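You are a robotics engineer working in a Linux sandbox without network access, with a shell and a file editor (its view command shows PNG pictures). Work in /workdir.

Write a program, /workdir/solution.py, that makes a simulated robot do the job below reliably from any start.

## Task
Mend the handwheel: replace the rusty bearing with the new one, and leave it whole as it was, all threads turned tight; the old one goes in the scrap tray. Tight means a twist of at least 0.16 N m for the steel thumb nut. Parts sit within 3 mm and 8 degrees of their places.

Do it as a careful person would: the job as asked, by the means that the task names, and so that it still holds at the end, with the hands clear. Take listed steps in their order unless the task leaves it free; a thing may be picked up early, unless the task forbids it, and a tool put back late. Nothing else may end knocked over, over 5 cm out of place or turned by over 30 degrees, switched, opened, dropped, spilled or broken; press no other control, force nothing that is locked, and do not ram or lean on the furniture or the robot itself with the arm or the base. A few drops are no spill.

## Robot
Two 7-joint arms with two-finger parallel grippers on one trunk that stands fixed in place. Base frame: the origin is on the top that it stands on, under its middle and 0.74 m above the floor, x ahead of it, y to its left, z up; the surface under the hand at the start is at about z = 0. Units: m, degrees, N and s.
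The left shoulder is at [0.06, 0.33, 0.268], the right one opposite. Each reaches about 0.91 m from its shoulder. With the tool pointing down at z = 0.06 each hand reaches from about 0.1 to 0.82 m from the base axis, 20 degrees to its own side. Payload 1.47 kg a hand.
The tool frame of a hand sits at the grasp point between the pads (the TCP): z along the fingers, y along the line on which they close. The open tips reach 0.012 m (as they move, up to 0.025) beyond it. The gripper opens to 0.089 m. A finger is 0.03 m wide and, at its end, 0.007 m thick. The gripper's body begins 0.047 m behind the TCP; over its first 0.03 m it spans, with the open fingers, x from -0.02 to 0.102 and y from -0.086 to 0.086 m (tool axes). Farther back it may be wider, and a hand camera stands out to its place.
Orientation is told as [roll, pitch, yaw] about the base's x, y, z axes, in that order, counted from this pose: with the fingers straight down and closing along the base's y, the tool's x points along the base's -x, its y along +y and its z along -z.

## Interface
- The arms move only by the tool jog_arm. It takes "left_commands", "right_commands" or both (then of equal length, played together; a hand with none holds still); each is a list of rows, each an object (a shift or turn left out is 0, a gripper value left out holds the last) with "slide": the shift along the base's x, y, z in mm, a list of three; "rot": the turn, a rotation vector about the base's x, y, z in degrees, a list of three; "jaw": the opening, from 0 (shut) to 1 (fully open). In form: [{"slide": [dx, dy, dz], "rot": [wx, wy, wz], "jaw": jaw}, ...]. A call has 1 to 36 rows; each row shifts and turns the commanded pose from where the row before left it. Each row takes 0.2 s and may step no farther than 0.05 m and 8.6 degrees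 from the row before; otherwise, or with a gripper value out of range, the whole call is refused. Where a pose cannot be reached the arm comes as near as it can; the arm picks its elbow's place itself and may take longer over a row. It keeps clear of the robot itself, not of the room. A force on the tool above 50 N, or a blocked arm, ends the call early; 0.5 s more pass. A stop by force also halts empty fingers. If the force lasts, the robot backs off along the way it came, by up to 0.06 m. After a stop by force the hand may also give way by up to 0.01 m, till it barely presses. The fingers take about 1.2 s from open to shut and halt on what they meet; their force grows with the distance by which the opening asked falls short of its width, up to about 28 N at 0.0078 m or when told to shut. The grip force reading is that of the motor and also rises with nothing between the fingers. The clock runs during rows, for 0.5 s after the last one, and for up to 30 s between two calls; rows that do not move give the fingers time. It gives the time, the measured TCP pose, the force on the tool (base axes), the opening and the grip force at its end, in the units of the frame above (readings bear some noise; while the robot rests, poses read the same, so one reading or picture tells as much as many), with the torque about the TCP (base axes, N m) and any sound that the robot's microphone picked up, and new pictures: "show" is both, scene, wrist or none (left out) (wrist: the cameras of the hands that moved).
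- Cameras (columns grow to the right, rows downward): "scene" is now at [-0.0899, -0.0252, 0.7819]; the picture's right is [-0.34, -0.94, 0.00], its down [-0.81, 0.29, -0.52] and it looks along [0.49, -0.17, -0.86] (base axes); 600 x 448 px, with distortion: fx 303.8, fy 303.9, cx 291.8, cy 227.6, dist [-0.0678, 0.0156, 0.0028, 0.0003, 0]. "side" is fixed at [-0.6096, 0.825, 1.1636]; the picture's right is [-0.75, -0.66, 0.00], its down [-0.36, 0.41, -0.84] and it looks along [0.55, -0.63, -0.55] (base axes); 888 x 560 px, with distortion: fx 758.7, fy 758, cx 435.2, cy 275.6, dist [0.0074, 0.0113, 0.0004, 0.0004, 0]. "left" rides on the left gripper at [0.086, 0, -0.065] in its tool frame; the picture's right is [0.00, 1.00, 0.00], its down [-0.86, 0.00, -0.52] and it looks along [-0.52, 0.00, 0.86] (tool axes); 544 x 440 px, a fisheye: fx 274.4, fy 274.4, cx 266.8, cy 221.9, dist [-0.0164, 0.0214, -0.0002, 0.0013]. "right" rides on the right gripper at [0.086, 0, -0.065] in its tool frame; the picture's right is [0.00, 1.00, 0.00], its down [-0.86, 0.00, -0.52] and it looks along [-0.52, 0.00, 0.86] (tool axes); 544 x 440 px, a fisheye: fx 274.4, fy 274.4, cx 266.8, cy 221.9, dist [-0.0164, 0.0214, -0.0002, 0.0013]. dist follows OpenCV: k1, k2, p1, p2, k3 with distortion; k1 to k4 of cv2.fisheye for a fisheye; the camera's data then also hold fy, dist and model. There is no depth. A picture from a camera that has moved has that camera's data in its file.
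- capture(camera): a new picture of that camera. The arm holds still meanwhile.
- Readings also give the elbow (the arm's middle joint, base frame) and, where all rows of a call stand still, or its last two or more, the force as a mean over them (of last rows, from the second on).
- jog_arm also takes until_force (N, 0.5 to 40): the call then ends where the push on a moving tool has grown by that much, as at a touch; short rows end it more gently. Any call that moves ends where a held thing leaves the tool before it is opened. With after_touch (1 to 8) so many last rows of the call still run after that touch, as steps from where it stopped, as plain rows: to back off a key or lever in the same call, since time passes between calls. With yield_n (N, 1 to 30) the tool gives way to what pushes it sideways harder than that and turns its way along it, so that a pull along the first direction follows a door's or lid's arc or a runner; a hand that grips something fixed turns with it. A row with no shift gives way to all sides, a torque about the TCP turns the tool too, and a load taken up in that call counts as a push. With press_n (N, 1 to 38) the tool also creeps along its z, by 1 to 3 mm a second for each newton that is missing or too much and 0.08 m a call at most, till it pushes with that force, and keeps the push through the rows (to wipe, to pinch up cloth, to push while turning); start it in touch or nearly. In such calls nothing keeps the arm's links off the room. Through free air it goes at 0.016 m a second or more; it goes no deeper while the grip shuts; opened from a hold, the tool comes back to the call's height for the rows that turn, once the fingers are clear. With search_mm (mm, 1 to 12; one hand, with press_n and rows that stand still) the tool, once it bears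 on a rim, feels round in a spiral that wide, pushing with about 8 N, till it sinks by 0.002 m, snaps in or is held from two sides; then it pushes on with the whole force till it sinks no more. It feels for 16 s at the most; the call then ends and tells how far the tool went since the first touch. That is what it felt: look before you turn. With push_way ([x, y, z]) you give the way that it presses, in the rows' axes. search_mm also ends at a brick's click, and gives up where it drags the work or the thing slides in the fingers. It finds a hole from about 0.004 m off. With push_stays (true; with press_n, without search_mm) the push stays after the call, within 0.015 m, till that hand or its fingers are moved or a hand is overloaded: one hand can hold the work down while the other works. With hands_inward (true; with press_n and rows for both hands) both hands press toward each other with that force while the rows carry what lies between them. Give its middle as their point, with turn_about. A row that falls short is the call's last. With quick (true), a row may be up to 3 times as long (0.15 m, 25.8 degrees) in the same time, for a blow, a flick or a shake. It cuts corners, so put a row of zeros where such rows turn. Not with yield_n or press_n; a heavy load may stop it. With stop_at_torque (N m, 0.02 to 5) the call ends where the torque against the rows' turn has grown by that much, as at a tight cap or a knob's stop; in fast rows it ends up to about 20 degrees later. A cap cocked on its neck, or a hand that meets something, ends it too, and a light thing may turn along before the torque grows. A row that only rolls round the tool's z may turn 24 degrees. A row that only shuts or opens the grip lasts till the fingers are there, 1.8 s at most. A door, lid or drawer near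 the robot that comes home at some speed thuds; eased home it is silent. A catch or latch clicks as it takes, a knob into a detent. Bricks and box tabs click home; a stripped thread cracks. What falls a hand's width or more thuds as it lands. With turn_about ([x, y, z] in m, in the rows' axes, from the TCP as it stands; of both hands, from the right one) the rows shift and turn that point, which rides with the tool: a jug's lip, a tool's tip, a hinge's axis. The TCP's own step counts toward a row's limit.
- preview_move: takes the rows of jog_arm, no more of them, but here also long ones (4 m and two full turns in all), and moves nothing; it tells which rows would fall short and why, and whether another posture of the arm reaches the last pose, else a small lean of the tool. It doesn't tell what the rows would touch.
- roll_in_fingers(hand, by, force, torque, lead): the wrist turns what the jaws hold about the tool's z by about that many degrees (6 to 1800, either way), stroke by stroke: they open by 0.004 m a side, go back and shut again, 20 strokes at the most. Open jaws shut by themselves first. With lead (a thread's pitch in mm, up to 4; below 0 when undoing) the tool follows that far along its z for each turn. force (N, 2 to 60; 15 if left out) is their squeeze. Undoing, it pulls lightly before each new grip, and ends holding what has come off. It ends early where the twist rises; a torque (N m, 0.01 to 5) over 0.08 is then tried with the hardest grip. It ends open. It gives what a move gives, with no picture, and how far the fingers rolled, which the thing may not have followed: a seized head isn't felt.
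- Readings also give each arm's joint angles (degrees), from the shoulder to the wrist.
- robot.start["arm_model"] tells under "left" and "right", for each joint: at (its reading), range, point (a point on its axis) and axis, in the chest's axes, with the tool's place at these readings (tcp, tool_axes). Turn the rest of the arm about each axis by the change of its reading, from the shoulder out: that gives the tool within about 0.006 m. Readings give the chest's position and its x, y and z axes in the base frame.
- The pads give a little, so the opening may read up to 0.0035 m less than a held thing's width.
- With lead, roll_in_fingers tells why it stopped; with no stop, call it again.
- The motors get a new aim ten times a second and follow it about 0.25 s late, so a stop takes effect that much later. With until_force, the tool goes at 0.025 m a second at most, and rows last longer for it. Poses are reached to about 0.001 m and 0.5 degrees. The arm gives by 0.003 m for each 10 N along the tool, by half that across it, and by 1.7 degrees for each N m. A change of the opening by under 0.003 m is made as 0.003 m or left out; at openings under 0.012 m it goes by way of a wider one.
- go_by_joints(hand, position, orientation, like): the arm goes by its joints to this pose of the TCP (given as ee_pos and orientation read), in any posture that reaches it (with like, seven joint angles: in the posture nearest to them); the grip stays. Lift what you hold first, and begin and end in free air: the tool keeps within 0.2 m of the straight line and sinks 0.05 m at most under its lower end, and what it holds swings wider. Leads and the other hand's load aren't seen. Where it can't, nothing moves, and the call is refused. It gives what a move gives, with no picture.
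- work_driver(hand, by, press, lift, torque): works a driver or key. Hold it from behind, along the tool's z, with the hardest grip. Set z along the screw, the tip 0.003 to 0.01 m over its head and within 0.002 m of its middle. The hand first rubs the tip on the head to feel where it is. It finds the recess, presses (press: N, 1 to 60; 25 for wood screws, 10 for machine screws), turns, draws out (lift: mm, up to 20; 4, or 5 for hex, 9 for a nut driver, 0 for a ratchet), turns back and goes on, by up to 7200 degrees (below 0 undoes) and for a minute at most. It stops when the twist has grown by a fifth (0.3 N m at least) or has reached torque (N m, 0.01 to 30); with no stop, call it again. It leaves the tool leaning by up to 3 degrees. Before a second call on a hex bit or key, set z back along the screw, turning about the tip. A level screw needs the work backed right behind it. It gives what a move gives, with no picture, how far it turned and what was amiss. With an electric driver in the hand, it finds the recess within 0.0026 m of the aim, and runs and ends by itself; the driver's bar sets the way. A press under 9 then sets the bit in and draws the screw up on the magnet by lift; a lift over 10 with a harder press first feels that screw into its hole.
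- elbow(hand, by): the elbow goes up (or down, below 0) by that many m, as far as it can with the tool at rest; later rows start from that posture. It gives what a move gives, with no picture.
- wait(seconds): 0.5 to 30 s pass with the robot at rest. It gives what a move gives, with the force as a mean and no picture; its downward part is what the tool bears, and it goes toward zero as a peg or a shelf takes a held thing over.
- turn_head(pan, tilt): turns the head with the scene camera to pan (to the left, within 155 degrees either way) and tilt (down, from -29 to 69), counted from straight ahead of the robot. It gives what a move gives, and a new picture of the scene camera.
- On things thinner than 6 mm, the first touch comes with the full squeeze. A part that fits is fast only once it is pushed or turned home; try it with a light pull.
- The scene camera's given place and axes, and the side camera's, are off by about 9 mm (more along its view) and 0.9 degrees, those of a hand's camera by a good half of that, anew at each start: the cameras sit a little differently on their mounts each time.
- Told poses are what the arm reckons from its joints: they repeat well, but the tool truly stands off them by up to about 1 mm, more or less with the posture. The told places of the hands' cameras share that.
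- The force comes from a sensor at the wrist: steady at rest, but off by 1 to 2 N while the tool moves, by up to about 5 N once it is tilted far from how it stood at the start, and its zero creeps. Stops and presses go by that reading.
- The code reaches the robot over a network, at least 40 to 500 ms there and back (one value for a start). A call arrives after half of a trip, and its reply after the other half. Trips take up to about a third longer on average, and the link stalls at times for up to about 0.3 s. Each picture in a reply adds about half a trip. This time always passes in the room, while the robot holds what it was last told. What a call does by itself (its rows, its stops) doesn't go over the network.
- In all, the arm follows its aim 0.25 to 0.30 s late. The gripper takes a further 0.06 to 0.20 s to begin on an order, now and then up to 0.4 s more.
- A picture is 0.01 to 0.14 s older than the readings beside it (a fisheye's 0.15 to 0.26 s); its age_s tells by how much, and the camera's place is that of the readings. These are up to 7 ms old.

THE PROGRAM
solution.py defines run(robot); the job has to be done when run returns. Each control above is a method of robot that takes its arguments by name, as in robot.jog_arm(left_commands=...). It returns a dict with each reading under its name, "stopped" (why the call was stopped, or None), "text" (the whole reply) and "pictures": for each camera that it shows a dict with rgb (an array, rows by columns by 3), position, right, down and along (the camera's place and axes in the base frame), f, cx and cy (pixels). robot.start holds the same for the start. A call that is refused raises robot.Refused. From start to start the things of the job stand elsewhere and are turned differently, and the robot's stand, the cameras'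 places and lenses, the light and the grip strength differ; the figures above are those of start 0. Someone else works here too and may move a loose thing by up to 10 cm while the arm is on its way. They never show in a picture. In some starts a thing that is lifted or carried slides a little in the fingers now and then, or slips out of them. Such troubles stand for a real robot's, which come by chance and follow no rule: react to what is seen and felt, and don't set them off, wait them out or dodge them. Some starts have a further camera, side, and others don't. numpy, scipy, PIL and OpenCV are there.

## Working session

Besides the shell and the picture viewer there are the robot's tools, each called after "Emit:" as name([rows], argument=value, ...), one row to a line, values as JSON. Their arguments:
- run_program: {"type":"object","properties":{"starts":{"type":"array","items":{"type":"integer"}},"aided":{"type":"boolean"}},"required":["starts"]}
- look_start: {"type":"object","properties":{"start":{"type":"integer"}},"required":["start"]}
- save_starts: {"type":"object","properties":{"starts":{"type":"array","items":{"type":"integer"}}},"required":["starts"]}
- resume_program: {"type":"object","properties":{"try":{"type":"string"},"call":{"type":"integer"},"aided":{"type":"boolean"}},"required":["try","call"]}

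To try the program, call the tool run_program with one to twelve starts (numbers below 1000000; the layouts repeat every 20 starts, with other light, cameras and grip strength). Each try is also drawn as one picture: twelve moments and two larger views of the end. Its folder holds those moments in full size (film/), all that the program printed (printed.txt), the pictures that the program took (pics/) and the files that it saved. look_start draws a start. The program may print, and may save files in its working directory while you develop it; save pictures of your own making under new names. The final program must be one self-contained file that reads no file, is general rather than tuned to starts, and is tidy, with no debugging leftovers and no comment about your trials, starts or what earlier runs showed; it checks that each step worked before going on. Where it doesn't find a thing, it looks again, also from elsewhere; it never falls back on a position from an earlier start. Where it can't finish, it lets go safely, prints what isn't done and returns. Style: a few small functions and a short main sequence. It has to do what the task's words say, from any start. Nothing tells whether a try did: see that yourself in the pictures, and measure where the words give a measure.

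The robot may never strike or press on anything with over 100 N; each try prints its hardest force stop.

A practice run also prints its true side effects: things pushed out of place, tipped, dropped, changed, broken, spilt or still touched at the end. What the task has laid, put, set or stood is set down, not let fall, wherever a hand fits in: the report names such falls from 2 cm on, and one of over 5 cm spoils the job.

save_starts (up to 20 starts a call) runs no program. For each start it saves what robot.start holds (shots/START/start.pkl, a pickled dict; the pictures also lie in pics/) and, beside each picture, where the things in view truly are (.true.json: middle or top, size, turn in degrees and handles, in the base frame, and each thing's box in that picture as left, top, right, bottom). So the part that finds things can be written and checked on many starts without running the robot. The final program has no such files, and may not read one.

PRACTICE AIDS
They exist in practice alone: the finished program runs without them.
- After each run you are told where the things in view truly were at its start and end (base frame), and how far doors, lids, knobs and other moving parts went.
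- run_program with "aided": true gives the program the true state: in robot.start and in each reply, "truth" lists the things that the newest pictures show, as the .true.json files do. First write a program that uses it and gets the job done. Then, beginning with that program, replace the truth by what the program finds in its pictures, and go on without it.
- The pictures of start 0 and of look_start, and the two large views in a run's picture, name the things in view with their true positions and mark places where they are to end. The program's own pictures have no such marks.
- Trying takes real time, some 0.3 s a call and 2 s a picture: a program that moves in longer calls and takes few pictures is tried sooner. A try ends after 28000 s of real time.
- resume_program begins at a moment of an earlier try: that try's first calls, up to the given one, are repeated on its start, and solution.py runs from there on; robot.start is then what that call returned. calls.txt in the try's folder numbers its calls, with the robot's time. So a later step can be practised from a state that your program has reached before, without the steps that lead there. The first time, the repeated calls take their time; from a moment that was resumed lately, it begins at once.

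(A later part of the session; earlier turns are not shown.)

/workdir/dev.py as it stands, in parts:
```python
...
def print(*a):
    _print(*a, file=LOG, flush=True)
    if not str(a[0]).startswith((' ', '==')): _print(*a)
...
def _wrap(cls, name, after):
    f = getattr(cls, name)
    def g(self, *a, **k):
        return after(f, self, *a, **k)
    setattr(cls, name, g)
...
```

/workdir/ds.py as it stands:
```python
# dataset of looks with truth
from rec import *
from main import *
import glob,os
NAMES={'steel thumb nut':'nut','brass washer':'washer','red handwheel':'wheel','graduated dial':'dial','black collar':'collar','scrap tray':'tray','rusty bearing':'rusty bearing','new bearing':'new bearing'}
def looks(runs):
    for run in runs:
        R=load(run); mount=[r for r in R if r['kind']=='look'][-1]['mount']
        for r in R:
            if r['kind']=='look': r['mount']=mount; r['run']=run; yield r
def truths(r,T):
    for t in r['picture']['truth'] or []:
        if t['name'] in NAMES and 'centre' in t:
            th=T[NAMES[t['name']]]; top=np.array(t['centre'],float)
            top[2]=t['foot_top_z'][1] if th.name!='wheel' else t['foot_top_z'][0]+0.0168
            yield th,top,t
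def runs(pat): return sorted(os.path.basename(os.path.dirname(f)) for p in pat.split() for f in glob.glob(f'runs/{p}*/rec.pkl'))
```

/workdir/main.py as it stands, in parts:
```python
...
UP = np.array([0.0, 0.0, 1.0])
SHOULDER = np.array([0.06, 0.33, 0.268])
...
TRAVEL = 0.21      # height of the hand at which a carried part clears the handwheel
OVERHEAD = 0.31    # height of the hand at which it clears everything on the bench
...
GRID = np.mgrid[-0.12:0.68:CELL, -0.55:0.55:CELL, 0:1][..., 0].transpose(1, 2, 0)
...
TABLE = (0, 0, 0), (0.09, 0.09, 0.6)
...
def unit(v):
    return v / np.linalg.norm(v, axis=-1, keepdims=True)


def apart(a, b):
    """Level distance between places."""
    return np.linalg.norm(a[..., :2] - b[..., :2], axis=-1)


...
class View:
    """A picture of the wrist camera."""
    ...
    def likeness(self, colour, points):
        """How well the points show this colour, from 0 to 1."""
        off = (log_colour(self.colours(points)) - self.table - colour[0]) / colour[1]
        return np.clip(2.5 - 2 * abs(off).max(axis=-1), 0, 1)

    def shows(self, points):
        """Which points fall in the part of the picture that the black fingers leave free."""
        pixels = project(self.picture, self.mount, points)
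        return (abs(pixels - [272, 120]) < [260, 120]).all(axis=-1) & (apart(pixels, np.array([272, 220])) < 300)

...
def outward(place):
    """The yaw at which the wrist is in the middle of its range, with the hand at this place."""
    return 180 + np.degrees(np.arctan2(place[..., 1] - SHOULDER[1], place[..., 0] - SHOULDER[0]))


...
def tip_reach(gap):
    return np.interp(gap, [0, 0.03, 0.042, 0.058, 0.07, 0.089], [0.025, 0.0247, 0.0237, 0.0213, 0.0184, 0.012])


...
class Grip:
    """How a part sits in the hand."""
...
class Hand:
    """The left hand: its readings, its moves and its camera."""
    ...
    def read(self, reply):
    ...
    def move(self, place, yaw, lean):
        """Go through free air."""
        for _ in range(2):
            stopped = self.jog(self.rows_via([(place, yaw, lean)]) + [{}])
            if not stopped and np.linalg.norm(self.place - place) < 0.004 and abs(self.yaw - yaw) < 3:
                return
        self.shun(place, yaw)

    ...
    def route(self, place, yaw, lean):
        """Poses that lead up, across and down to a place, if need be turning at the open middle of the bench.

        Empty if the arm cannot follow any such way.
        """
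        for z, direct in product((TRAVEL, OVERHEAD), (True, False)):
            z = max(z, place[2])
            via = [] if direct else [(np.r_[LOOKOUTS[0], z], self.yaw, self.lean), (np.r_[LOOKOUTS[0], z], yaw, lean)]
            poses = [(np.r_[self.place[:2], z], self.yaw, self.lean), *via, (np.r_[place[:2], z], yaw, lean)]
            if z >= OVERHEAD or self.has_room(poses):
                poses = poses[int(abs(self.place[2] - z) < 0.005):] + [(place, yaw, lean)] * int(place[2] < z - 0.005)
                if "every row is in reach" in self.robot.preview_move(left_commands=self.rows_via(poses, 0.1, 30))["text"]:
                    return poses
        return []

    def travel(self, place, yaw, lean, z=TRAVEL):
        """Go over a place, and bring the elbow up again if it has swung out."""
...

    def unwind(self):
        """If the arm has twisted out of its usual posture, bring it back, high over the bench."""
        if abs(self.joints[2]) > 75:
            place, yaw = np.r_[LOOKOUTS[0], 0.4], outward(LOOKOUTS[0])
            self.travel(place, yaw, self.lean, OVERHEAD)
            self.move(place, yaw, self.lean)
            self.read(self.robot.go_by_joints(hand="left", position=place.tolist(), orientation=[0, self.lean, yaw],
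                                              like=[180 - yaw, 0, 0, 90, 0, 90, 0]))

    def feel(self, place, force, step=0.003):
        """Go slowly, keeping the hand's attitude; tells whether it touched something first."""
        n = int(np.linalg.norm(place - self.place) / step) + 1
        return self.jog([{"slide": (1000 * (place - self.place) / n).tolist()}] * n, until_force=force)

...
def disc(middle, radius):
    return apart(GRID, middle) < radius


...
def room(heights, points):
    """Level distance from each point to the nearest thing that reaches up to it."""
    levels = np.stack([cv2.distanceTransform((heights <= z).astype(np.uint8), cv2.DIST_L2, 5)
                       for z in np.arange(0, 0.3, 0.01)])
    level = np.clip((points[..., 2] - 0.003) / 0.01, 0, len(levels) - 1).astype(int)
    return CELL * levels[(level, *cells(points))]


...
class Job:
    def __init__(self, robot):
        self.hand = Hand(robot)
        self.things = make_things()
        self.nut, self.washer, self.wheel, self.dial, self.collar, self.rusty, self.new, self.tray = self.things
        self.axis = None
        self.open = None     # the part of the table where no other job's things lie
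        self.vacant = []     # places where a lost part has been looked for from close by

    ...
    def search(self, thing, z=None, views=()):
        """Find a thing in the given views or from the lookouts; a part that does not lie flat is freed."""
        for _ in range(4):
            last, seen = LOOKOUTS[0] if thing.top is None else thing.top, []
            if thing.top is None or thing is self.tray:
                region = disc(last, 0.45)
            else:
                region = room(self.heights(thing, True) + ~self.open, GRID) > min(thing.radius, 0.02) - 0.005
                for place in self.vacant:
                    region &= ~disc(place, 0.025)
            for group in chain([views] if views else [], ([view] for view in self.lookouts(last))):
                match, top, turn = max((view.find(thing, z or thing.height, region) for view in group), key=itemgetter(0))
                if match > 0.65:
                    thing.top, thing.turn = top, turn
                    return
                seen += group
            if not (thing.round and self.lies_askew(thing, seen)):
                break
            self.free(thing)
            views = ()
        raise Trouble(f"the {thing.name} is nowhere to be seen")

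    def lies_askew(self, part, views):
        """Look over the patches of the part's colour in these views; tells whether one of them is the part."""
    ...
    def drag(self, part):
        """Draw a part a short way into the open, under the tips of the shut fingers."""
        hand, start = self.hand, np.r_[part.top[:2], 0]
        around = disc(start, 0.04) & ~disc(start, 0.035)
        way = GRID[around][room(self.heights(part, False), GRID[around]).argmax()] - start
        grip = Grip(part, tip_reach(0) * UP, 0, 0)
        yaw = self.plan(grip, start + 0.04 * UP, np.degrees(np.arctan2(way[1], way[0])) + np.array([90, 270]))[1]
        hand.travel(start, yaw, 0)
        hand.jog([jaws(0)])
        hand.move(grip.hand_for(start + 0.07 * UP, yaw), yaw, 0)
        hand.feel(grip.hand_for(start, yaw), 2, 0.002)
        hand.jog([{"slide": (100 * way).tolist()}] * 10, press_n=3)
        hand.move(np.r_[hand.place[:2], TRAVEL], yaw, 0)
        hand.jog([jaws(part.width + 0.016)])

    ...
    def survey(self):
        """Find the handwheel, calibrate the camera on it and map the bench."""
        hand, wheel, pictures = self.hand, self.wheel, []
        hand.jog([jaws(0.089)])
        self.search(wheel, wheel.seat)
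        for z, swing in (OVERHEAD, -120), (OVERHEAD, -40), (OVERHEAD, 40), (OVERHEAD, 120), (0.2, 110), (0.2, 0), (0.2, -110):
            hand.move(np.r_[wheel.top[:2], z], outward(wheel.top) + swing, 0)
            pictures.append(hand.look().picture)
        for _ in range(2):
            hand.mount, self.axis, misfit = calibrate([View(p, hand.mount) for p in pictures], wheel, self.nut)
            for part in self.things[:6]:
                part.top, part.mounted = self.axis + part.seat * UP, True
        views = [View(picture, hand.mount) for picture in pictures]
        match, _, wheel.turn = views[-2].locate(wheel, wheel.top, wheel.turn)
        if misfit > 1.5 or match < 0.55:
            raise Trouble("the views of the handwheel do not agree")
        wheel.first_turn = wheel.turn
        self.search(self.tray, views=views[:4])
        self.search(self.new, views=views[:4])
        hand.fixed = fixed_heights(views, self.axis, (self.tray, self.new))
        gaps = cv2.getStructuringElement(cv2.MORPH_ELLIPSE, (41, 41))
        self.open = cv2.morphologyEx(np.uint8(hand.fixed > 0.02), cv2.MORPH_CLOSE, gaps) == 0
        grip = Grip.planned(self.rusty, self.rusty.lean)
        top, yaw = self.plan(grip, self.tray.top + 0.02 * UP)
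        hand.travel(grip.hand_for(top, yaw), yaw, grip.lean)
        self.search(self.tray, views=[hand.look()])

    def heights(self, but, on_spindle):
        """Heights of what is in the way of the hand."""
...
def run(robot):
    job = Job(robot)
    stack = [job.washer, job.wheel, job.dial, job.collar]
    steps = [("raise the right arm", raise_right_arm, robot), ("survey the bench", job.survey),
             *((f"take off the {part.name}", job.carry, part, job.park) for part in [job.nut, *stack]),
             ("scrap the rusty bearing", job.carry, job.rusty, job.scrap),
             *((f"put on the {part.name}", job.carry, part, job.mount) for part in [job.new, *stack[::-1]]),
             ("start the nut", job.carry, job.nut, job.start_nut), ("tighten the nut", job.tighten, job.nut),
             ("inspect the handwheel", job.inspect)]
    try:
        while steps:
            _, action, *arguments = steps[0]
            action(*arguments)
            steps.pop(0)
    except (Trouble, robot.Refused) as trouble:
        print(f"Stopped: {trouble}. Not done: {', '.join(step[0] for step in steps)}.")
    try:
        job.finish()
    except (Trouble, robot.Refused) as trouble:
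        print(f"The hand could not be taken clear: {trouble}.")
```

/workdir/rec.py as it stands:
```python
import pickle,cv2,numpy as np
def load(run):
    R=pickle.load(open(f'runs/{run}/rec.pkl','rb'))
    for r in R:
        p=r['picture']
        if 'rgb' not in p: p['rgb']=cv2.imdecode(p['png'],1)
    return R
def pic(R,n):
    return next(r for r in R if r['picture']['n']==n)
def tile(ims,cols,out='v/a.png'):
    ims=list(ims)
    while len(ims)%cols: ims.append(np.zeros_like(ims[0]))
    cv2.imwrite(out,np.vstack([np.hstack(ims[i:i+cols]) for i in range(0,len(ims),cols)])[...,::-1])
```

```bash
cd /workdir && cat > j3.py <<'E'
import sys,re,glob
for pat in sys.argv[1:]:
  for d in sorted(glob.glob('runs/%s_*'%pat)):
    try: L=open(d+'/log.txt').read().split('\n')
    except: continue
    m=0;first=None;step='';n90=0;n=0
    for l in L:
        if l.startswith('=='): step=l
        q=re.search(r' J\[([^\]]*)\]',l)
        if q:
            J=[int(x) for x in q.group(1).split(',')];n+=1
            m=max(m,abs(J[2])); n90+=abs(J[2])>90
            if abs(J[2])>90 and first is None: first=(step,l.split()[0],re.search(r'p(\[[^\]]*\]) o(\[[^\]]*\])',l).groups(),J)
    print(d[5:],m,'%d/%d'%(n90,n),first or '')
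E
python3 j3.py 017 018 019 020
```

```text
017_start12 171 44/206 ('== mount new bearing', '#216', ('[0.0287, -0.169, 0.3105]', '[-0.3, 29.9, 147.2]'), [6, 17, 107, 112, -48, 75, 96])
017_start15 124 5/270 ('== reach new bearing ', '#189', ('[0.3329, 0.0344, 0.0678]', '[-0.1, 30.0, -121.0]'), [-59, -28, 117, 132, -2, 50, 119])
017_start16 69 0/266 
017_start17 65 0/289 
017_start23 80 0/303 
017_start25 46 0/284 
017_start26 66 0/280 
017_start28 66 0/268 
017_start29 66 0/270 
017_start30 42 0/268 
017_start31 65 0/23 
017_start32 102 2/311 ('== search new bearing', '#203', ('[0.1991, -0.1401, 0.3104]', '[0.0, 25.0, 16.0]'), [172, -16, -102, 101, 10, 77, -96])
018_start12 69 0/310 
018_start31 71 0/272 
018_start33 73 0/268 
018_start34 61 0/297 
018_start35 59 0/156 
018_start36 127 5/291 ('== reach collar ', '#212', ('[0.401, 0.0304, 0.0668]', '[0.1, -0.2, 138.8]'), [-79, -25, 120, 130, 33, 43, -24])
018_start37 65 0/272 
018_start38 78 0/271 
018_start39 49 0/277 
018_start40 64 0/272 
018_start41 68 0/269 
018_start42 66 0/266 
019_start33 165 27/291 ('== reach new bearing ', '#273', ('[0.3911, 0.566, 0.2105]', '[-0.4, 29.9, 79.1]'), [118, -9, -162, 110, 14, 87, -149])
019_start37 66 0/269 
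019_start38 65 0/190 
019_start40 52 0/234 
020_start31 56 0/199 
020_start33 174 30/430 ('== search new bearing', '#732', ('[0.3826, 0.567, 0.3099]', '[-0.1, 44.9, 80.2]'), [74, -36, -104, 90, 2, 109, -124])
020_start36 166 42/407 ('== search new bearing', '#313', ('[0.1988, -0.1403, 0.31]', '[0.0, 24.7, -163.4]'), [-27, -14, 104, 101, -11, 78, 97])
020_start37 77 0/387 
020_start40 169 15/237 ('== search nut', '#260', ('[0.2003, -0.1401, 0.3114]', '[0.1, 24.8, -163.3]'), [-46, -7, 127, 101, -19, 79, 103])
020_start41 164 12/178 ('== reach new bearing ', '#242', ('[0.2218, -0.2787, 0.2102]', '[0.2, 29.9, 59.7]'), [-66, -32, 123, 99, 62, 60, -87])
```

```bash
cd /workdir && cat > exp1.py <<'E'

def run(robot):
    hand = Hand(robot)
    J = lambda s='': print(s, hand.place, round(hand.yaw), np.round(hand.joints))
    J()
    place, yaw = np.r_[0.30, 0.0, 0.31], outward(np.array([0.3, 0.0]))
    hand.move(np.r_[hand.place[:2], 0.31], hand.yaw, hand.lean)
    hand.move(place, yaw, 0); J()
    hand.read(robot.elbow(hand="left", by=0.2)); J('up')
    # far and near poses
    def at(r):
        p = SHOULDER + r * unit(np.array([0.6, -0.8, 0])); p[2] = 0.35; return p
    for r in (0.55,):
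        p = at(r); y = outward(p)
        hand.move(p, y, 0); J('r%.2f' % r)
        hand.read(robot.elbow(hand="left", by=-0.04)); J('down')
        p = at(0.36); hand.move(p, y, 0); J('near')
        hand.read(robot.elbow(hand="left", by=0.2)); J('up')
        p = at(0.45); hand.move(p, y, 0); J('mid')
E
cat main.py exp1.py > solution.py
```

```text
(no output)
```

Emit:
resume_program(try="020_start41", call=251)

```text
start 41: the program ran to its end; ended at 410 s after 8 calls; force stops 0; side effects: hw bearing is still touched; picture: runs/022_start41/film.png
truly, at the start (base frame, m): new bearing middle [0.222, -0.288, 0.007], turned -160.0 degrees; graduated dial middle [0.232, -0.08, 0.086], turned -90.0 degrees; red handwheel middle [0.232, -0.08, 0.13], turned -90.0 degrees; brass washer middle [0.232, -0.08, 0.125], turned -90.0 degrees; steel thumb nut middle [0.232, -0.08, 0.136], turned -90.0 degrees; rusty bearing middle [0.232, -0.08, 0.057], turned -90.0 degrees; scrap tray top [0.402, -0.27, 0.004], turned 90.0 degrees; handwheel leaflet middle [0.583, -0.143, 0.133], turned -93.0 degrees; scrap tray middle [0.402, -0.27, 0.012], turned -90.0 degrees
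truly, at the end (base frame, m): 
 [ 0.2258 -0.2793  0.2096] 59 [-77. -26. 138.  99.  53.  54. -84.]
 [ 0.2996 -0.0006  0.3099] 126 [-74.  20. 136. 118. -14.  78.  13.]
up [ 0.2996 -0.0007  0.3094] 126 [-89.  17. 148. 118.  -9.  77.   8.]
r0.55 [ 0.3904 -0.1107  0.3495] 127 [-97. -19. 141.  77.  12.  88.  -8.]
down [ 0.3905 -0.1103  0.3505] 127 [-75. -37.  99.  75.  37.  97. -22.]
near [0.2753 0.0425 0.3489] 127 [-22. -45.  49. 117.  33.  95. -33.]
up [0.2758 0.0425 0.3491] 127 [ 27. -25.  20. 119.   9.  84.  -9.]
mid [ 0.3298 -0.0305  0.3503] 127 [ 26.  -6.  26. 103.   3.  82.  -2.]
```

```bash
cd /workdir && cat t21.py; python3 - <<'E'
import json,glob
for i in range(20):
    T={}
    for f in glob.glob('shots/%d/pics/*.true.json'%i):
        d=json.load(open(f))
        d=d if isinstance(d,list) else d.get('things',d)
        for t in d:
            if 'centre' in t: T[t['name']]=t
    ax=T['rusty bearing']['centre'] if 'rusty bearing' in T else T['red handwheel']['centre']
    own=('new bearing','graduated dial','red handwheel','brass washer','steel thumb nut','rusty bearing','scrap tray','black collar','handwheel leaflet')
    print(i,'axis',ax[:2],'new',T['new bearing']['centre'][:2],'tray',T['scrap tray']['centre'][:2],[(n[:12],[round(t['centre'][0]-ax[0],2),round(t['centre'][1]-ax[1],2)]) for n,t in T.items() if n not in own])
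E
```

```text
from ds import *
import sys
T={t.name:t for t in make_things()}
ims=[]
for run in sys.argv[1:]:
    L=[r for r in load(run) if r['kind']=='look']; mount=L[-1]['mount']
    V=[View(r['picture'],mount) for r in L if r['lean']<5][:7]
    shown=np.array([v.shows(GRID) for v in V]); bare=np.array([v.likeness(TABLE,GRID)>0.2 for v in V])
    col=np.array([v.colours(GRID) for v in V])
    ortho=(col*shown[...,None]).sum(0)/(shown.sum(0)[...,None]+1e-3)
    frac=(shown&~bare).sum(0)/(shown.sum(0)+1e-3); frac[shown.sum(0)==0]=1
    hid=~bare.any(0)
    a=np.dstack([frac*255,hid*255,shown.sum(0)*30])
    ims+= [np.clip(ortho*1.5,0,255)[::-1,::-1].astype(np.uint8),a[::-1,::-1].astype(np.uint8)]
tile(ims,4)
0 axis [0.282, -0.13] new [0.209, -0.346] tray [0.452, -0.32] []
1 axis [0.232, -0.08] new [0.222, -0.287] tray [0.402, -0.27] []
2 axis [0.282, 0.07] new [0.364, -0.016] tray [0.452, -0.12] []
3 axis [0.232, 0.12] new [0.267, 0.02] tray [0.171, -0.125] []
4 axis [0.232, 0.12] new [0.092, -0.037] tray [0.257, -0.097] []
5 axis [0.232, -0.03] new [0.297, -0.096] tray [0.402, -0.22] []
6 axis [0.282, 0.07] new [0.238, -0.01] tray [0.452, -0.12] [('short spacer', [0.05, 0.38])]
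7 axis [0.232, 0.12] new [0.218, -0.161] tray [0.402, -0.07] []
8 axis [0.282, 0.07] new [0.357, -0.009] tray [0.452, -0.12] [('short spacer', [0.05, 0.38])]
9 axis [0.282, 0.07] new [0.227, -0.042] tray [0.353, -0.079] []
10 axis [0.282, 0.07] new [0.372, 0.028] tray [0.452, -0.12] []
11 axis [0.182, 0.07] new [0.282, 0.021] tray [0.251, -0.101] []
12 axis [0.132, 0.02] new [0.037, -0.175] tray [0.302, -0.17] []
13 axis [0.282, -0.03] new [0.386, -0.128] tray [0.231, -0.184] []
14 axis [0.132, 0.02] new [0.129, -0.178] tray [0.302, -0.17] []
15 axis [0.232, 0.12] new [0.339, 0.042] tray [0.22, -0.091] []
16 axis [0.282, 0.07] new [0.228, -0.106] tray [0.452, -0.12] []
17 axis [0.282, 0.07] new [0.338, -0.041] tray [0.452, -0.12] []
18 axis [0.232, -0.13] new [0.324, -0.06] tray [0.31, -0.261] [('short spacer', [0.05, 0.38])]
19 axis [0.282, 0.07] new [0.283, -0.035] tray [0.452, -0.12] []
```

```bash
cd /workdir && cat slips.py; for n in 014 017 018; do python3 slips.py $n | cut -c1-220; done
```

```text
import sys,re,glob
for f in sorted(glob.glob(f'runs/{sys.argv[1]}_*/log.txt')):
    L=open(f).read().split('\n'); ctx=''
    for i,l in enumerate(L):
        if l.startswith('=='): ctx=l[3:]
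        if 'slipped out' in l:
            m=re.search(r'p(\[.*?\]) o(\[.*?\])',L[i-1]); t=next((re.search(r'TRUE.*',x).group(0) for x in L[i:i+30] if 'LOCATE' in x and 'TRUE' in x),'')
            print(f[5:-8],ctx,L[i-1].split()[0],m.group(1),m.group(2),re.search(r'row \d+|$',L[i-1]).group(0),'of',L[i-1].split()[2],'->',t)
        if 'BIG' in l or 'SLID' in l:
            print('    ',f[9:-8],re.sub(r' top .*yaw \S+| z \[.*?\]','',l).replace('  ',' ')[:150])
     start1  GRIP wheel #329 point [35.5 -0. 12.6] fit [35.5 0.  6.5] 10.3 SLID lean 0.2 -> -10.1 tilt 66 OFF [-41.5  1.7 51.8] BIG
     start1  GRIP wheel #331 point [35.5 0.  6.5] fit [35.6 0.  7.2] 10.3 lean -10.1 -> -20.4 tilt 73 OFF [-35.9  2.2 57.1] BIG
014_start1 lift washer #347 [0.3588, 0.03, 0.1502] [0.1, -0.1, 134.7] row 5 of jog8 -> TRUE [0.361, 0.033, 0.003] yaw -122.0 tilt 0 z [0.0, 0.005]
014_start17 lift wheel #116 [0.3173, 0.0704, 0.1676] [0.1, 0.2, 0.4] row 9 of jog11 -> 
014_start17 lift collar #231 [0.3797, 0.0107, 0.1703] [-0.1, 0.3, 30.1] row 6 of jog8 -> TRUE [0.366, 0.025, 0.006] yaw -173.0 tilt 0 z [0.0, 0.012]
     start20  GRIP rusty bearing #176 point [ 2.9 -0. 18.4] fit [ 1.4 -0. 17. ] 0.0 SLID lean 29.8 -> 29.8 tilt 0 OFF [-0.4 0.5 -0.9]
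     start22  GRIP nut #85 point [ 0.5 0. 14.9] fit [ 0.5 -0. 12.3] 0.0 SLID lean -0.1 -> -0.1 tilt 0 OFF [-1.4 -0.1 -1.1]
     start23  GRIP wheel #122 point [35.2 -0. 13.2] fit [35.2 -0. 19.5] -8.9 SLID lean -0.2 -> 8.7 tilt 9 OFF [3.1 0.6 6.7] BIG
     start23  GRIP collar #225 point [ 0.  0. 17.1] fit [ 0.  0. 21.2] 0.0 SLID lean -0.2 -> -0.2 tilt 0 OFF [ 0.3 -0.2 5. ] BIG
     start23  GRIP wheel #268 point [35.2 -0. 12.7] fit [35.2 -0. 14.7] -2.5 SLID lean 0.1 -> 2.6 tilt 3 OFF [0.7 0.8 2.3] BIG
     start4  GRIP wheel #121 point [35.1 -0. 13.4] fit [35.1 0. 16. ] -2.4 SLID lean 0.1 -> 2.5 tilt 4 OFF [1.6 0.3 3.2] BIG
     start4  GRIP new bearing #198 point [ 2.4 0. 18.4] fit [ 3.8 0. 19. ] 0.0 lean 29.9 -> 29.9 tilt 0 OFF [2.2 0.4 1.3] BIG
     start12  GRIP wheel #131 point [12.  0. 14.7] fit [11.9 -0. 26.2] 1.5 SLID lean 0.1 -> 0.1 m0.71 tilt 2 OFF [-0.9 -0.4 10.7] BIG
     start15  GRIP wheel #267 point [11.4 -0. 13.5] fit [11.4 0. 15.8] -1.0 SLID lean 0.1 -> 0.1 m0.47 tilt 0 OFF [ 0.8 0. -0.2]
     start15  GRIP wheel #269 point [11.4 0. 15.8] fit [11.4 0. 15.4] -0.9 lean 0.1 -> 0.1 m0.46 tilt 0 OFF [ 1.2 -0.7 -2.8] BIG
017_start17 lift washer #297 [0.3795, 0.2306, 0.1426] [0.1, -0.1, -107.3] row 5 of jog8 -> TRUE [0.426, 0.22, 0.003] yaw -8.0 tilt 0 z [0.0, 0.005]
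017_start23 lift new bearing #198 [0.26, 0.0116, 0.2096] [-0.2, 29.6, -131.4] row 8 of jog8 -> TRUE [0.257, 0.026, 0.007] yaw -127.0 tilt 0 z [0.0, 0.014]
     start23  GRIP wheel #317 point [12. -0. 13.1] fit [12. -0. 18.9] 1.9 SLID lean 0.2 -> 0.2 m0.70 tilt 1 OFF [-0.3 0.2 5.7] BIG
017_start26 lift wheel #119 [0.2941, 0.0701, 0.1761] [-0.4, -0.1, -0.2] row 11 of jog11 -> 
     start26  GRIP rusty bearing #193 point [ 1.4 -0. 17.5] fit [-0.9 0. 17. ] 0.0 SLID lean 30.0 -> 30.0 m0.78 tilt 0 OFF [-1.2 -0.2 -0.9]
     start26  GRIP wheel #284 point [11.9 0. 15.7] fit [11.9 0. 15.4] -0.9 lean 0.2 -> 0.2 m0.52 tilt 0 OFF [ 1.  0.5 -2.2] BIG
     start29  GRIP wheel #270 point [11.9 0. 15.5] fit [11.9 0. 14.9] -0.7 lean -0.1 -> -0.1 m0.54 tilt 0 OFF [ 0.8 -0.2 -1.8] BIG
     start32  GRIP new bearing #225 point [-0.9 0. 17.7] fit [ 0.4 0. 16. ] 0.0 SLID lean 30.4 -> 30.4 m0.86 tilt 0 OFF [ 1.4 -0.5 -0.3]
017_start32 lift dial #263 [0.1999, -0.0901, 0.2091] [0.0, 0.2, 138.5] row 8 of jog8 -> TRUE [0.208, -0.087, 0.01] yaw -138.0 tilt 0 z [0.0, 0.02]
     start32  GRIP wheel #309 point [12.  0. 13.8] fit [11.9 -0. 18.8] 0.4 SLID lean 0.3 -> 0.3 m0.66 tilt 1 OFF [-0.2 -0.4 4.3] BIG
     start32  GRIP nut #354 point [ 0.3 -0. 10.8] fit [ 0.3 0. 11.9] 0.0 lean -0.1 -> -0.1 m0.96 tilt 6 OFF [-0.7 0.1 1. ] BIG
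     start32  GRIP nut #356 point [ 0.3 0. 11.9] fit [ 0.3 0. 11.5] 0.0 lean -0.1 -> -0.1 m0.96 tilt 6 OFF [-0.6 -0.3 0.3] BIG
     start32  GRIP nut #365 point [ 0.3 0. 11.5] fit [ 0.3 0. 10.6] 0.0 lean -0.1 -> -0.1 m0.94 tilt 8 OFF [1.1 0.1 0.5] BIG
     start32  GRIP nut #367 point [ 0.3 0. 10.6] fit [ 0.3 0. 11. ] 0.0 lean -0.1 -> -0.1 m0.93 tilt 8 OFF [1.2 0.3 0.6] BIG
018_start12 lift collar #155 [0.1322, 0.0201, 0.1093] [-0.2, 0.0, 178.1] row 6 of jog18 -> 
     start12  GRIP rusty bearing #193 point [ 0.2 0. 16.9] fit [-2.2 -0. 16.9] 0.0 SLID lean 29.8 -> 29.8 m0.91 tilt 0 OFF [-1.  0. -0.2]
018_start12 mount washer #303 [0.1931, 0.0486, 0.2096] [-0.2, 0.1, 153.6] row 5 of jog9 -> TRUE [0.222, 0.07, 0.003] yaw -94.0 tilt 0 z [0.0, 0.005]
018_start35 lift collar #155 [0.2326, 0.1197, 0.1195] [-0.1, 0.0, 129.6] row 8 of jog18 -> TRUE [0.232, 0.12, 0.07] yaw -97.0 tilt 0 z [0.064, 0.076]
018_start36 mount collar #227 [0.3005, -0.0001, 0.2101] [-0.2, -0.2, 126.0] row 8 of jog8 -> TRUE [0.408, -0.011, 0.006] yaw -115.0 tilt 180 z [0.0, 0.012]
     start36  GRIP collar #252 point [-0.2 -0. 14.3] fit [-0.2 -0. 13.8] 0.0 lean -0.2 -> -0.2 m0.90 tilt 180 OFF [ 0.2 -0.6 0.1] BIG
     start36  GRIP collar #254 point [-0.2 -0. 13.8] fit [-0.2 -0. 13.7] 0.0 lean -0.2 -> -0.2 m0.82 tilt 180 OFF [-0.7 -0.4 -0.2] BIG
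     start37  GRIP washer #289 point [ 0.4 0. 20.4] fit [ 0.4 0. 21. ] 0.0 lean 0.0 -> 0.0 m0.96 tilt 0 OFF [ 1.9 -1.  0.7] BIG
     start37  GRIP washer #291 point [ 0.4 0. 21. ] fit [ 0.4 -0. 21.5] 0.0 lean 0.0 -> 0.0 m0.95 tilt 0 OFF [ 2.8 -0.5 -0.4] BIG
     start38  GRIP wheel #269 point [11.1 0. 16.1] fit [11.1 0. 15.5] -1.1 lean 0.2 -> 0.2 m0.68 tilt 0 OFF [ 1.3 -0.1 -2. ] BIG
     start39  GRIP nut #87 point [ 0.1 0. 11.6] fit [ 0.1 -0. 11. ] 0.0 lean -0.2 -> -0.2 m0.90 tilt 0 OFF [-1.2 -1.2 1.2] BIG
018_start39 lift collar #217 [0.3194, -0.2091, 0.1437] [-0.1, -0.2, 116.0] row 5 of jog8 -> TRUE [0.291, -0.224, 0.006] yaw -86.0 tilt 0 z [0.0, 0.012]
     start39  GRIP wheel #285 point [11.8 0. 14.8] fit [11.8 -0. 14.6] -0.5 lean -0.1 -> -0.1 m0.69 tilt 0 OFF [-0.7 0.6 -1.9] BIG
     start40  GRIP new bearing #219 point [ 0.8 -0. 17.1] fit [ 1.7 -0. 16. ] 0.0 lean 30.0 -> 30.0 m0.83 tilt 0 OFF [ 2. -0.5 0.4] BIG
     start40  GRIP dial #261 point [ 0.3 -0.  5.4] fit [0.3 0. 5.8] 0.0 lean 0.3 -> 0.3 m0.96 tilt 0 OFF [ 1.7 0.9 -0.7] BIG
     start40  GRIP wheel #287 point [11.9 0. 15.5] fit [11.9 -0. 15.6] -1.0 lean 0.1 -> 0.1 m0.68 tilt 0 OFF [ 2.1 -0.5 -1.8] BIG
     start41  GRIP nut #86 point [-0.  0. 11.1] fit [-0.  0. 13.7] 0.0 SLID lean 0.0 -> 0.0 m1.00 tilt 0 OFF [-0.1 -0.5 3.9] BIG
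     start41  GRIP wheel #277 point [11.8 -0. 13.2] fit [11.8 -0. 18.3] 1.6 SLID lean 0.2 -> 0.2 m0.81 tilt 1 OFF [1.2 0.2 4.5] BIG
```

```bash
cd /workdir && python3 t21.py 018_start33 018_start38 018_start40 018_start41 && ls v
```

```text
a.png
b.png
cal12.pkl
cal3.pkl
cal5.pkl
col.pkl
find.pkl
l3.txt
l5.txt
left0.png
left1.png
match.pkl
right0.png
right1.png
scene0.png
scene1.png
side0.png
side1.png
```

View /workdir/v/a.png

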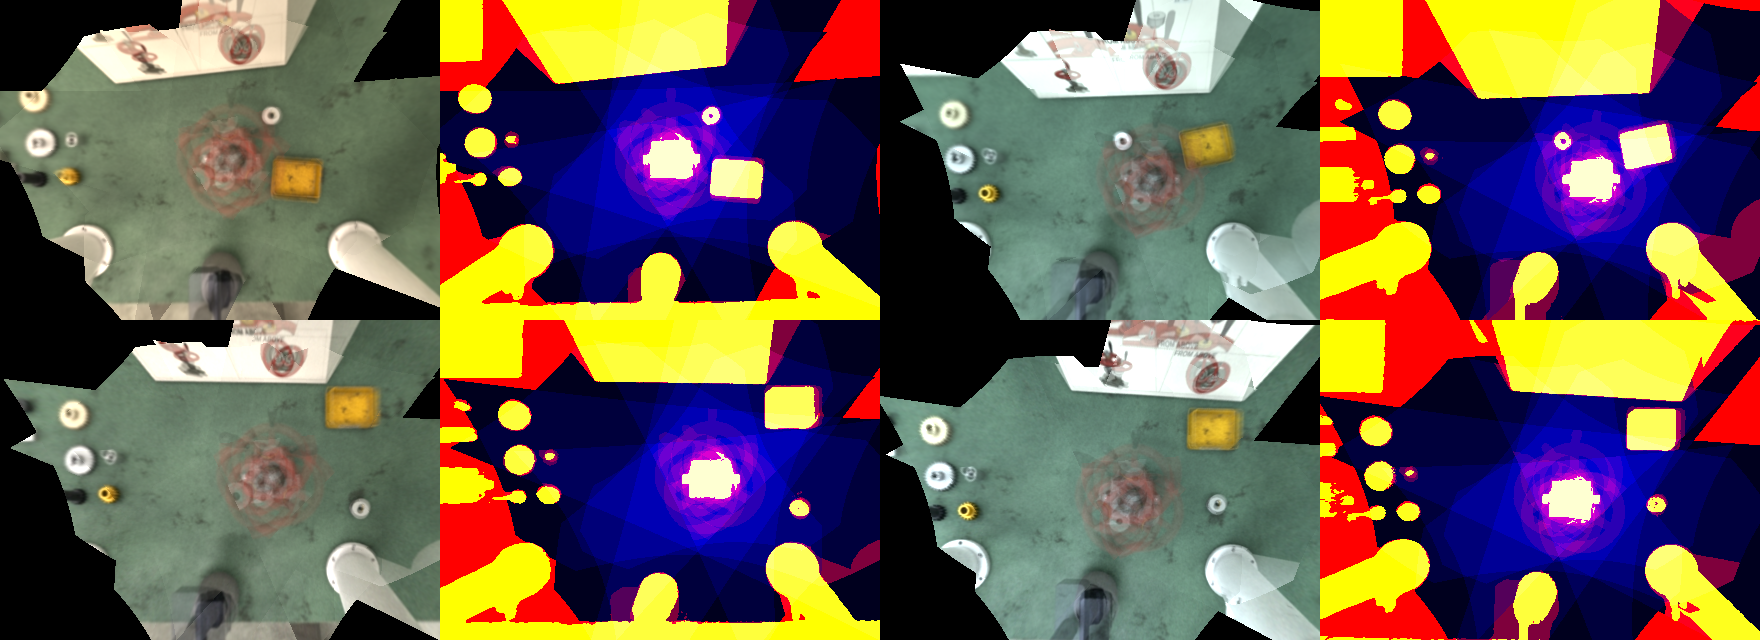

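```bash
cd /workdir && cat ds.py; cat > t23.py <<'E'
from ds import *
import sys,glob,re
from scipy import ndimage
for d in sorted(glob.glob('runs/018_*')+glob.glob('runs/017_*')):
    run=d[5:]
    try: R=load(run)
    except Exception as e: continue
    L=[r for r in R if r['kind']=='look']
    if len(L)<12: continue
    mount=L[-1]['mount']
    V=[View(r['picture'],mount) for r in L if r['lean']<5][:7]
    tr={t['name']:t for t in V[0].picture['truth'] if 'centre' in t}
    for v in V: tr.update({t['name']:t for t in v.picture['truth'] if 'centre' in t})
    axis=np.array(tr['steel thumb nut']['centre']); sp=axis+[0.05,0.38,0]
    covered = np.array([view.likeness(TABLE, GRID) < 0.2 for view in V])
    shown = np.array([view.shows(GRID) for view in V]) & ~disc(axis, 0.12)
    hidden = covered.all(axis=0) | ((covered & shown).sum(axis=0) > 0.6 * shown.sum(axis=0))
    out=[]
    for k in 1,3,5:
        h=cv2.medianBlur(hidden.astype(np.uint8),k) if k>1 else hidden.astype(np.uint8)
        lab,n=ndimage.label(h); sizes=ndimage.sum(h,lab,range(1,n+1)); cs=ndimage.center_of_mass(h,lab,range(1,n+1))
        specks=[(GRID[int(c[0]),int(c[1])]) for s,c in zip(sizes,cs) if s<40]
        specks=[p for p in specks if apart(p,axis)<0.33 and p[0]>0.05]
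        out.append((int(h[disc(sp,0.02)].sum()),len(specks)))
    print(run,out,int(np.array([v.shows(sp[None]*[1,1,0]) for v in V]).sum()))
E
python3 t23.py
```

```text
# dataset of looks with truth
from rec import *
from main import *
import glob,os
NAMES={'steel thumb nut':'nut','brass washer':'washer','red handwheel':'wheel','graduated dial':'dial','black collar':'collar','scrap tray':'tray','rusty bearing':'rusty bearing','new bearing':'new bearing'}
def looks(runs):
    for run in runs:
        R=load(run); mount=[r for r in R if r['kind']=='look'][-1]['mount']
        for r in R:
            if r['kind']=='look': r['mount']=mount; r['run']=run; yield r
def truths(r,T):
    for t in r['picture']['truth'] or []:
        if t['name'] in NAMES and 'centre' in t:
            th=T[NAMES[t['name']]]; top=np.array(t['centre'],float)
            top[2]=t['foot_top_z'][1] if th.name!='wheel' else t['foot_top_z'][0]+0.0168
            yield th,top,t
def runs(pat): return sorted(os.path.basename(os.path.dirname(f)) for p in pat.split() for f in glob.glob(f'runs/{p}*/rec.pkl'))
017_start12 [(18, 3), (16, 0), (13, 0)] 2
017_start15 [(40, 1), (40, 0), (35, 1)] 2
017_start16 [(43, 1), (42, 1), (38, 0)] 2
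017_start17 [(33, 2), (33, 1), (31, 0)] 2
017_start23 [(43, 1), (43, 1), (40, 2)] 2
017_start25 [(34, 4), (34, 0), (32, 0)] 3
017_start26 [(37, 1), (37, 0), (33, 0)] 2
017_start28 [(33, 3), (32, 2), (30, 2)] 2
017_start29 [(39, 2), (37, 1), (36, 0)] 2
017_start30 [(37, 1), (36, 1), (33, 1)] 2Traceback (most recent call last):
  File "/workdir/t23.py", line 12, in <module>
    tr={t['name']:t for t in V[0].picture['truth'] if 'centre' in t}
                             ~^^^
IndexError: list index out of range
```

```bash
cd /workdir && sed -i 's/    V=\[View(r\[.picture.\],mount) for r in L if r\[.lean.\]<5\]\[:7\]/&\n    if len(V)<7: continue/' t23.py && python3 t23.py | tail -14
```

```text
017_start30 [(37, 1), (36, 1), (33, 1)] 2
017_start32 [(16, 1), (17, 1), (15, 0)] 2
018_start12 [(12, 1), (10, 0), (8, 0)] 2
018_start31 [(44, 2), (43, 0), (40, 0)] 3
018_start33 [(45, 2), (45, 0), (40, 0)] 2
018_start34 [(32, 3), (31, 0), (29, 0)] 2
018_start35 [(39, 2), (38, 1), (36, 1)] 2
018_start36 [(49, 1), (48, 1), (46, 1)] 2
018_start37 [(54, 2), (53, 1), (49, 1)] 2
018_start38 [(29, 3), (28, 0), (28, 0)] 3
018_start39 [(40, 2), (39, 1), (34, 1)] 2
018_start40 [(34, 3), (34, 0), (31, 0)] 3
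018_start41 [(21, 6), (21, 4), (17, 0)] 3
018_start42 [(37, 3), (37, 1), (34, 0)] 2
```

```bash
cd /workdir && python3 - <<'E'
s=open('main.py').read()
def rep(a,b):
    global s
    assert s.count(a)==1,(s.count(a),a)
    s=s.replace(a,b)
rep('''        for z, direct in product((TRAVEL, OVERHEAD), (True, False)):
            z = max(z, place[2])
''','''        for z, direct in product(sorted((TRAVEL, OVERHEAD), key=lambda z: abs(z - place[2])), (True, False)):
''')
rep('''[(place, yaw, lean)] * int(place[2] < z - 0.005)''','''[(place, yaw, lean)] * int(abs(place[2] - z) > 0.005)''')
a=s.index('    def unwind(self):'); b=s.index('    def feel(self')
s=s[:a]+'''    def unwind(self):
        """If the upper arm has rolled over, roll it back by drawing the hand in with the elbow lowered."""
        if abs(self.joints[2]) > 90:
            far, near = np.array([[0.39, -0.11, 0.35], [0.28, 0.04, 0.35]])
            self.travel(far, outward(far), self.lean, far[2])
            self.read(self.robot.elbow(hand="left", by=-0.04))
            self.move(near, outward(near), self.lean)
            self.read(self.robot.elbow(hand="left", by=0.2))

'''+s[b:]
rep('''            if not (thing.round and self.lies_askew(thing, seen)):''','''            if not (thing.round and seen and self.lies_askew(thing, seen)):''')
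rep('''        gaps = cv2.getStructuringElement(cv2.MORPH_ELLIPSE, (41, 41))
        self.open = cv2.morphologyEx(np.uint8(hand.fixed > 0.02), cv2.MORPH_CLOSE, gaps) == 0
''','''        self.open = room(hand.fixed, GRID) > 0.5 * (apart(GRID, self.axis) - 0.3)
''')
rep('''        self.open = None     # the part of the table where no other job's things lie
''','''        self.open = None     # where parts are looked for: the farther out, the wider a berth other things get
''')
rep('''        way = GRID[around][room(self.heights(part, False), GRID[around]).argmax()] - start
        grip = Grip(part, tip_reach(0) * UP, 0, 0)
''','''        way = unit(GRID[around][room(self.heights(part, False), GRID[around]).argmax()] - start)
        start, grip = start - 0.4 * part.radius * way, Grip(part, tip_reach(0) * UP, 0, 0)
''')
rep('''[{"slide": (100 * way).tolist()}] * 10''','''[{"slide": (4 * way).tolist()}] * 11''')
rep('''    except (Trouble, robot.Refused) as trouble:
        print(f"Stopped''','''    except Exception as trouble:
        print(f"Stopped''')
open('main.py','w').write(s)
d=open('dev.py').read()
d=d.replace('''def _spot_dummy''','')
d+='''
_finish = Job.finish
_sys = __import__('sys')
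def _carry_tb(f):
    def g(*a, **k):
        try: return f(*a, **k)
        except Exception as e:
            if not isinstance(e, Trouble): print('CRASH', traceback.format_exc())
            raise
    return g
for _n in ('carry', 'survey', 'tighten', 'inspect'): setattr(Job, _n, _carry_tb(getattr(Job, _n)))
_wrap(Hand, 'unwind', lambda f, h: (print('== unwind') if abs(h.joints[2]) > 90 else None, f(h)))
'''
open('dev.py','w').write(d)
E
cat main.py dev.py > solution.py; python3 -c "import ast;ast.parse(open('solution.py').read())"
```

```text
(no output)
```

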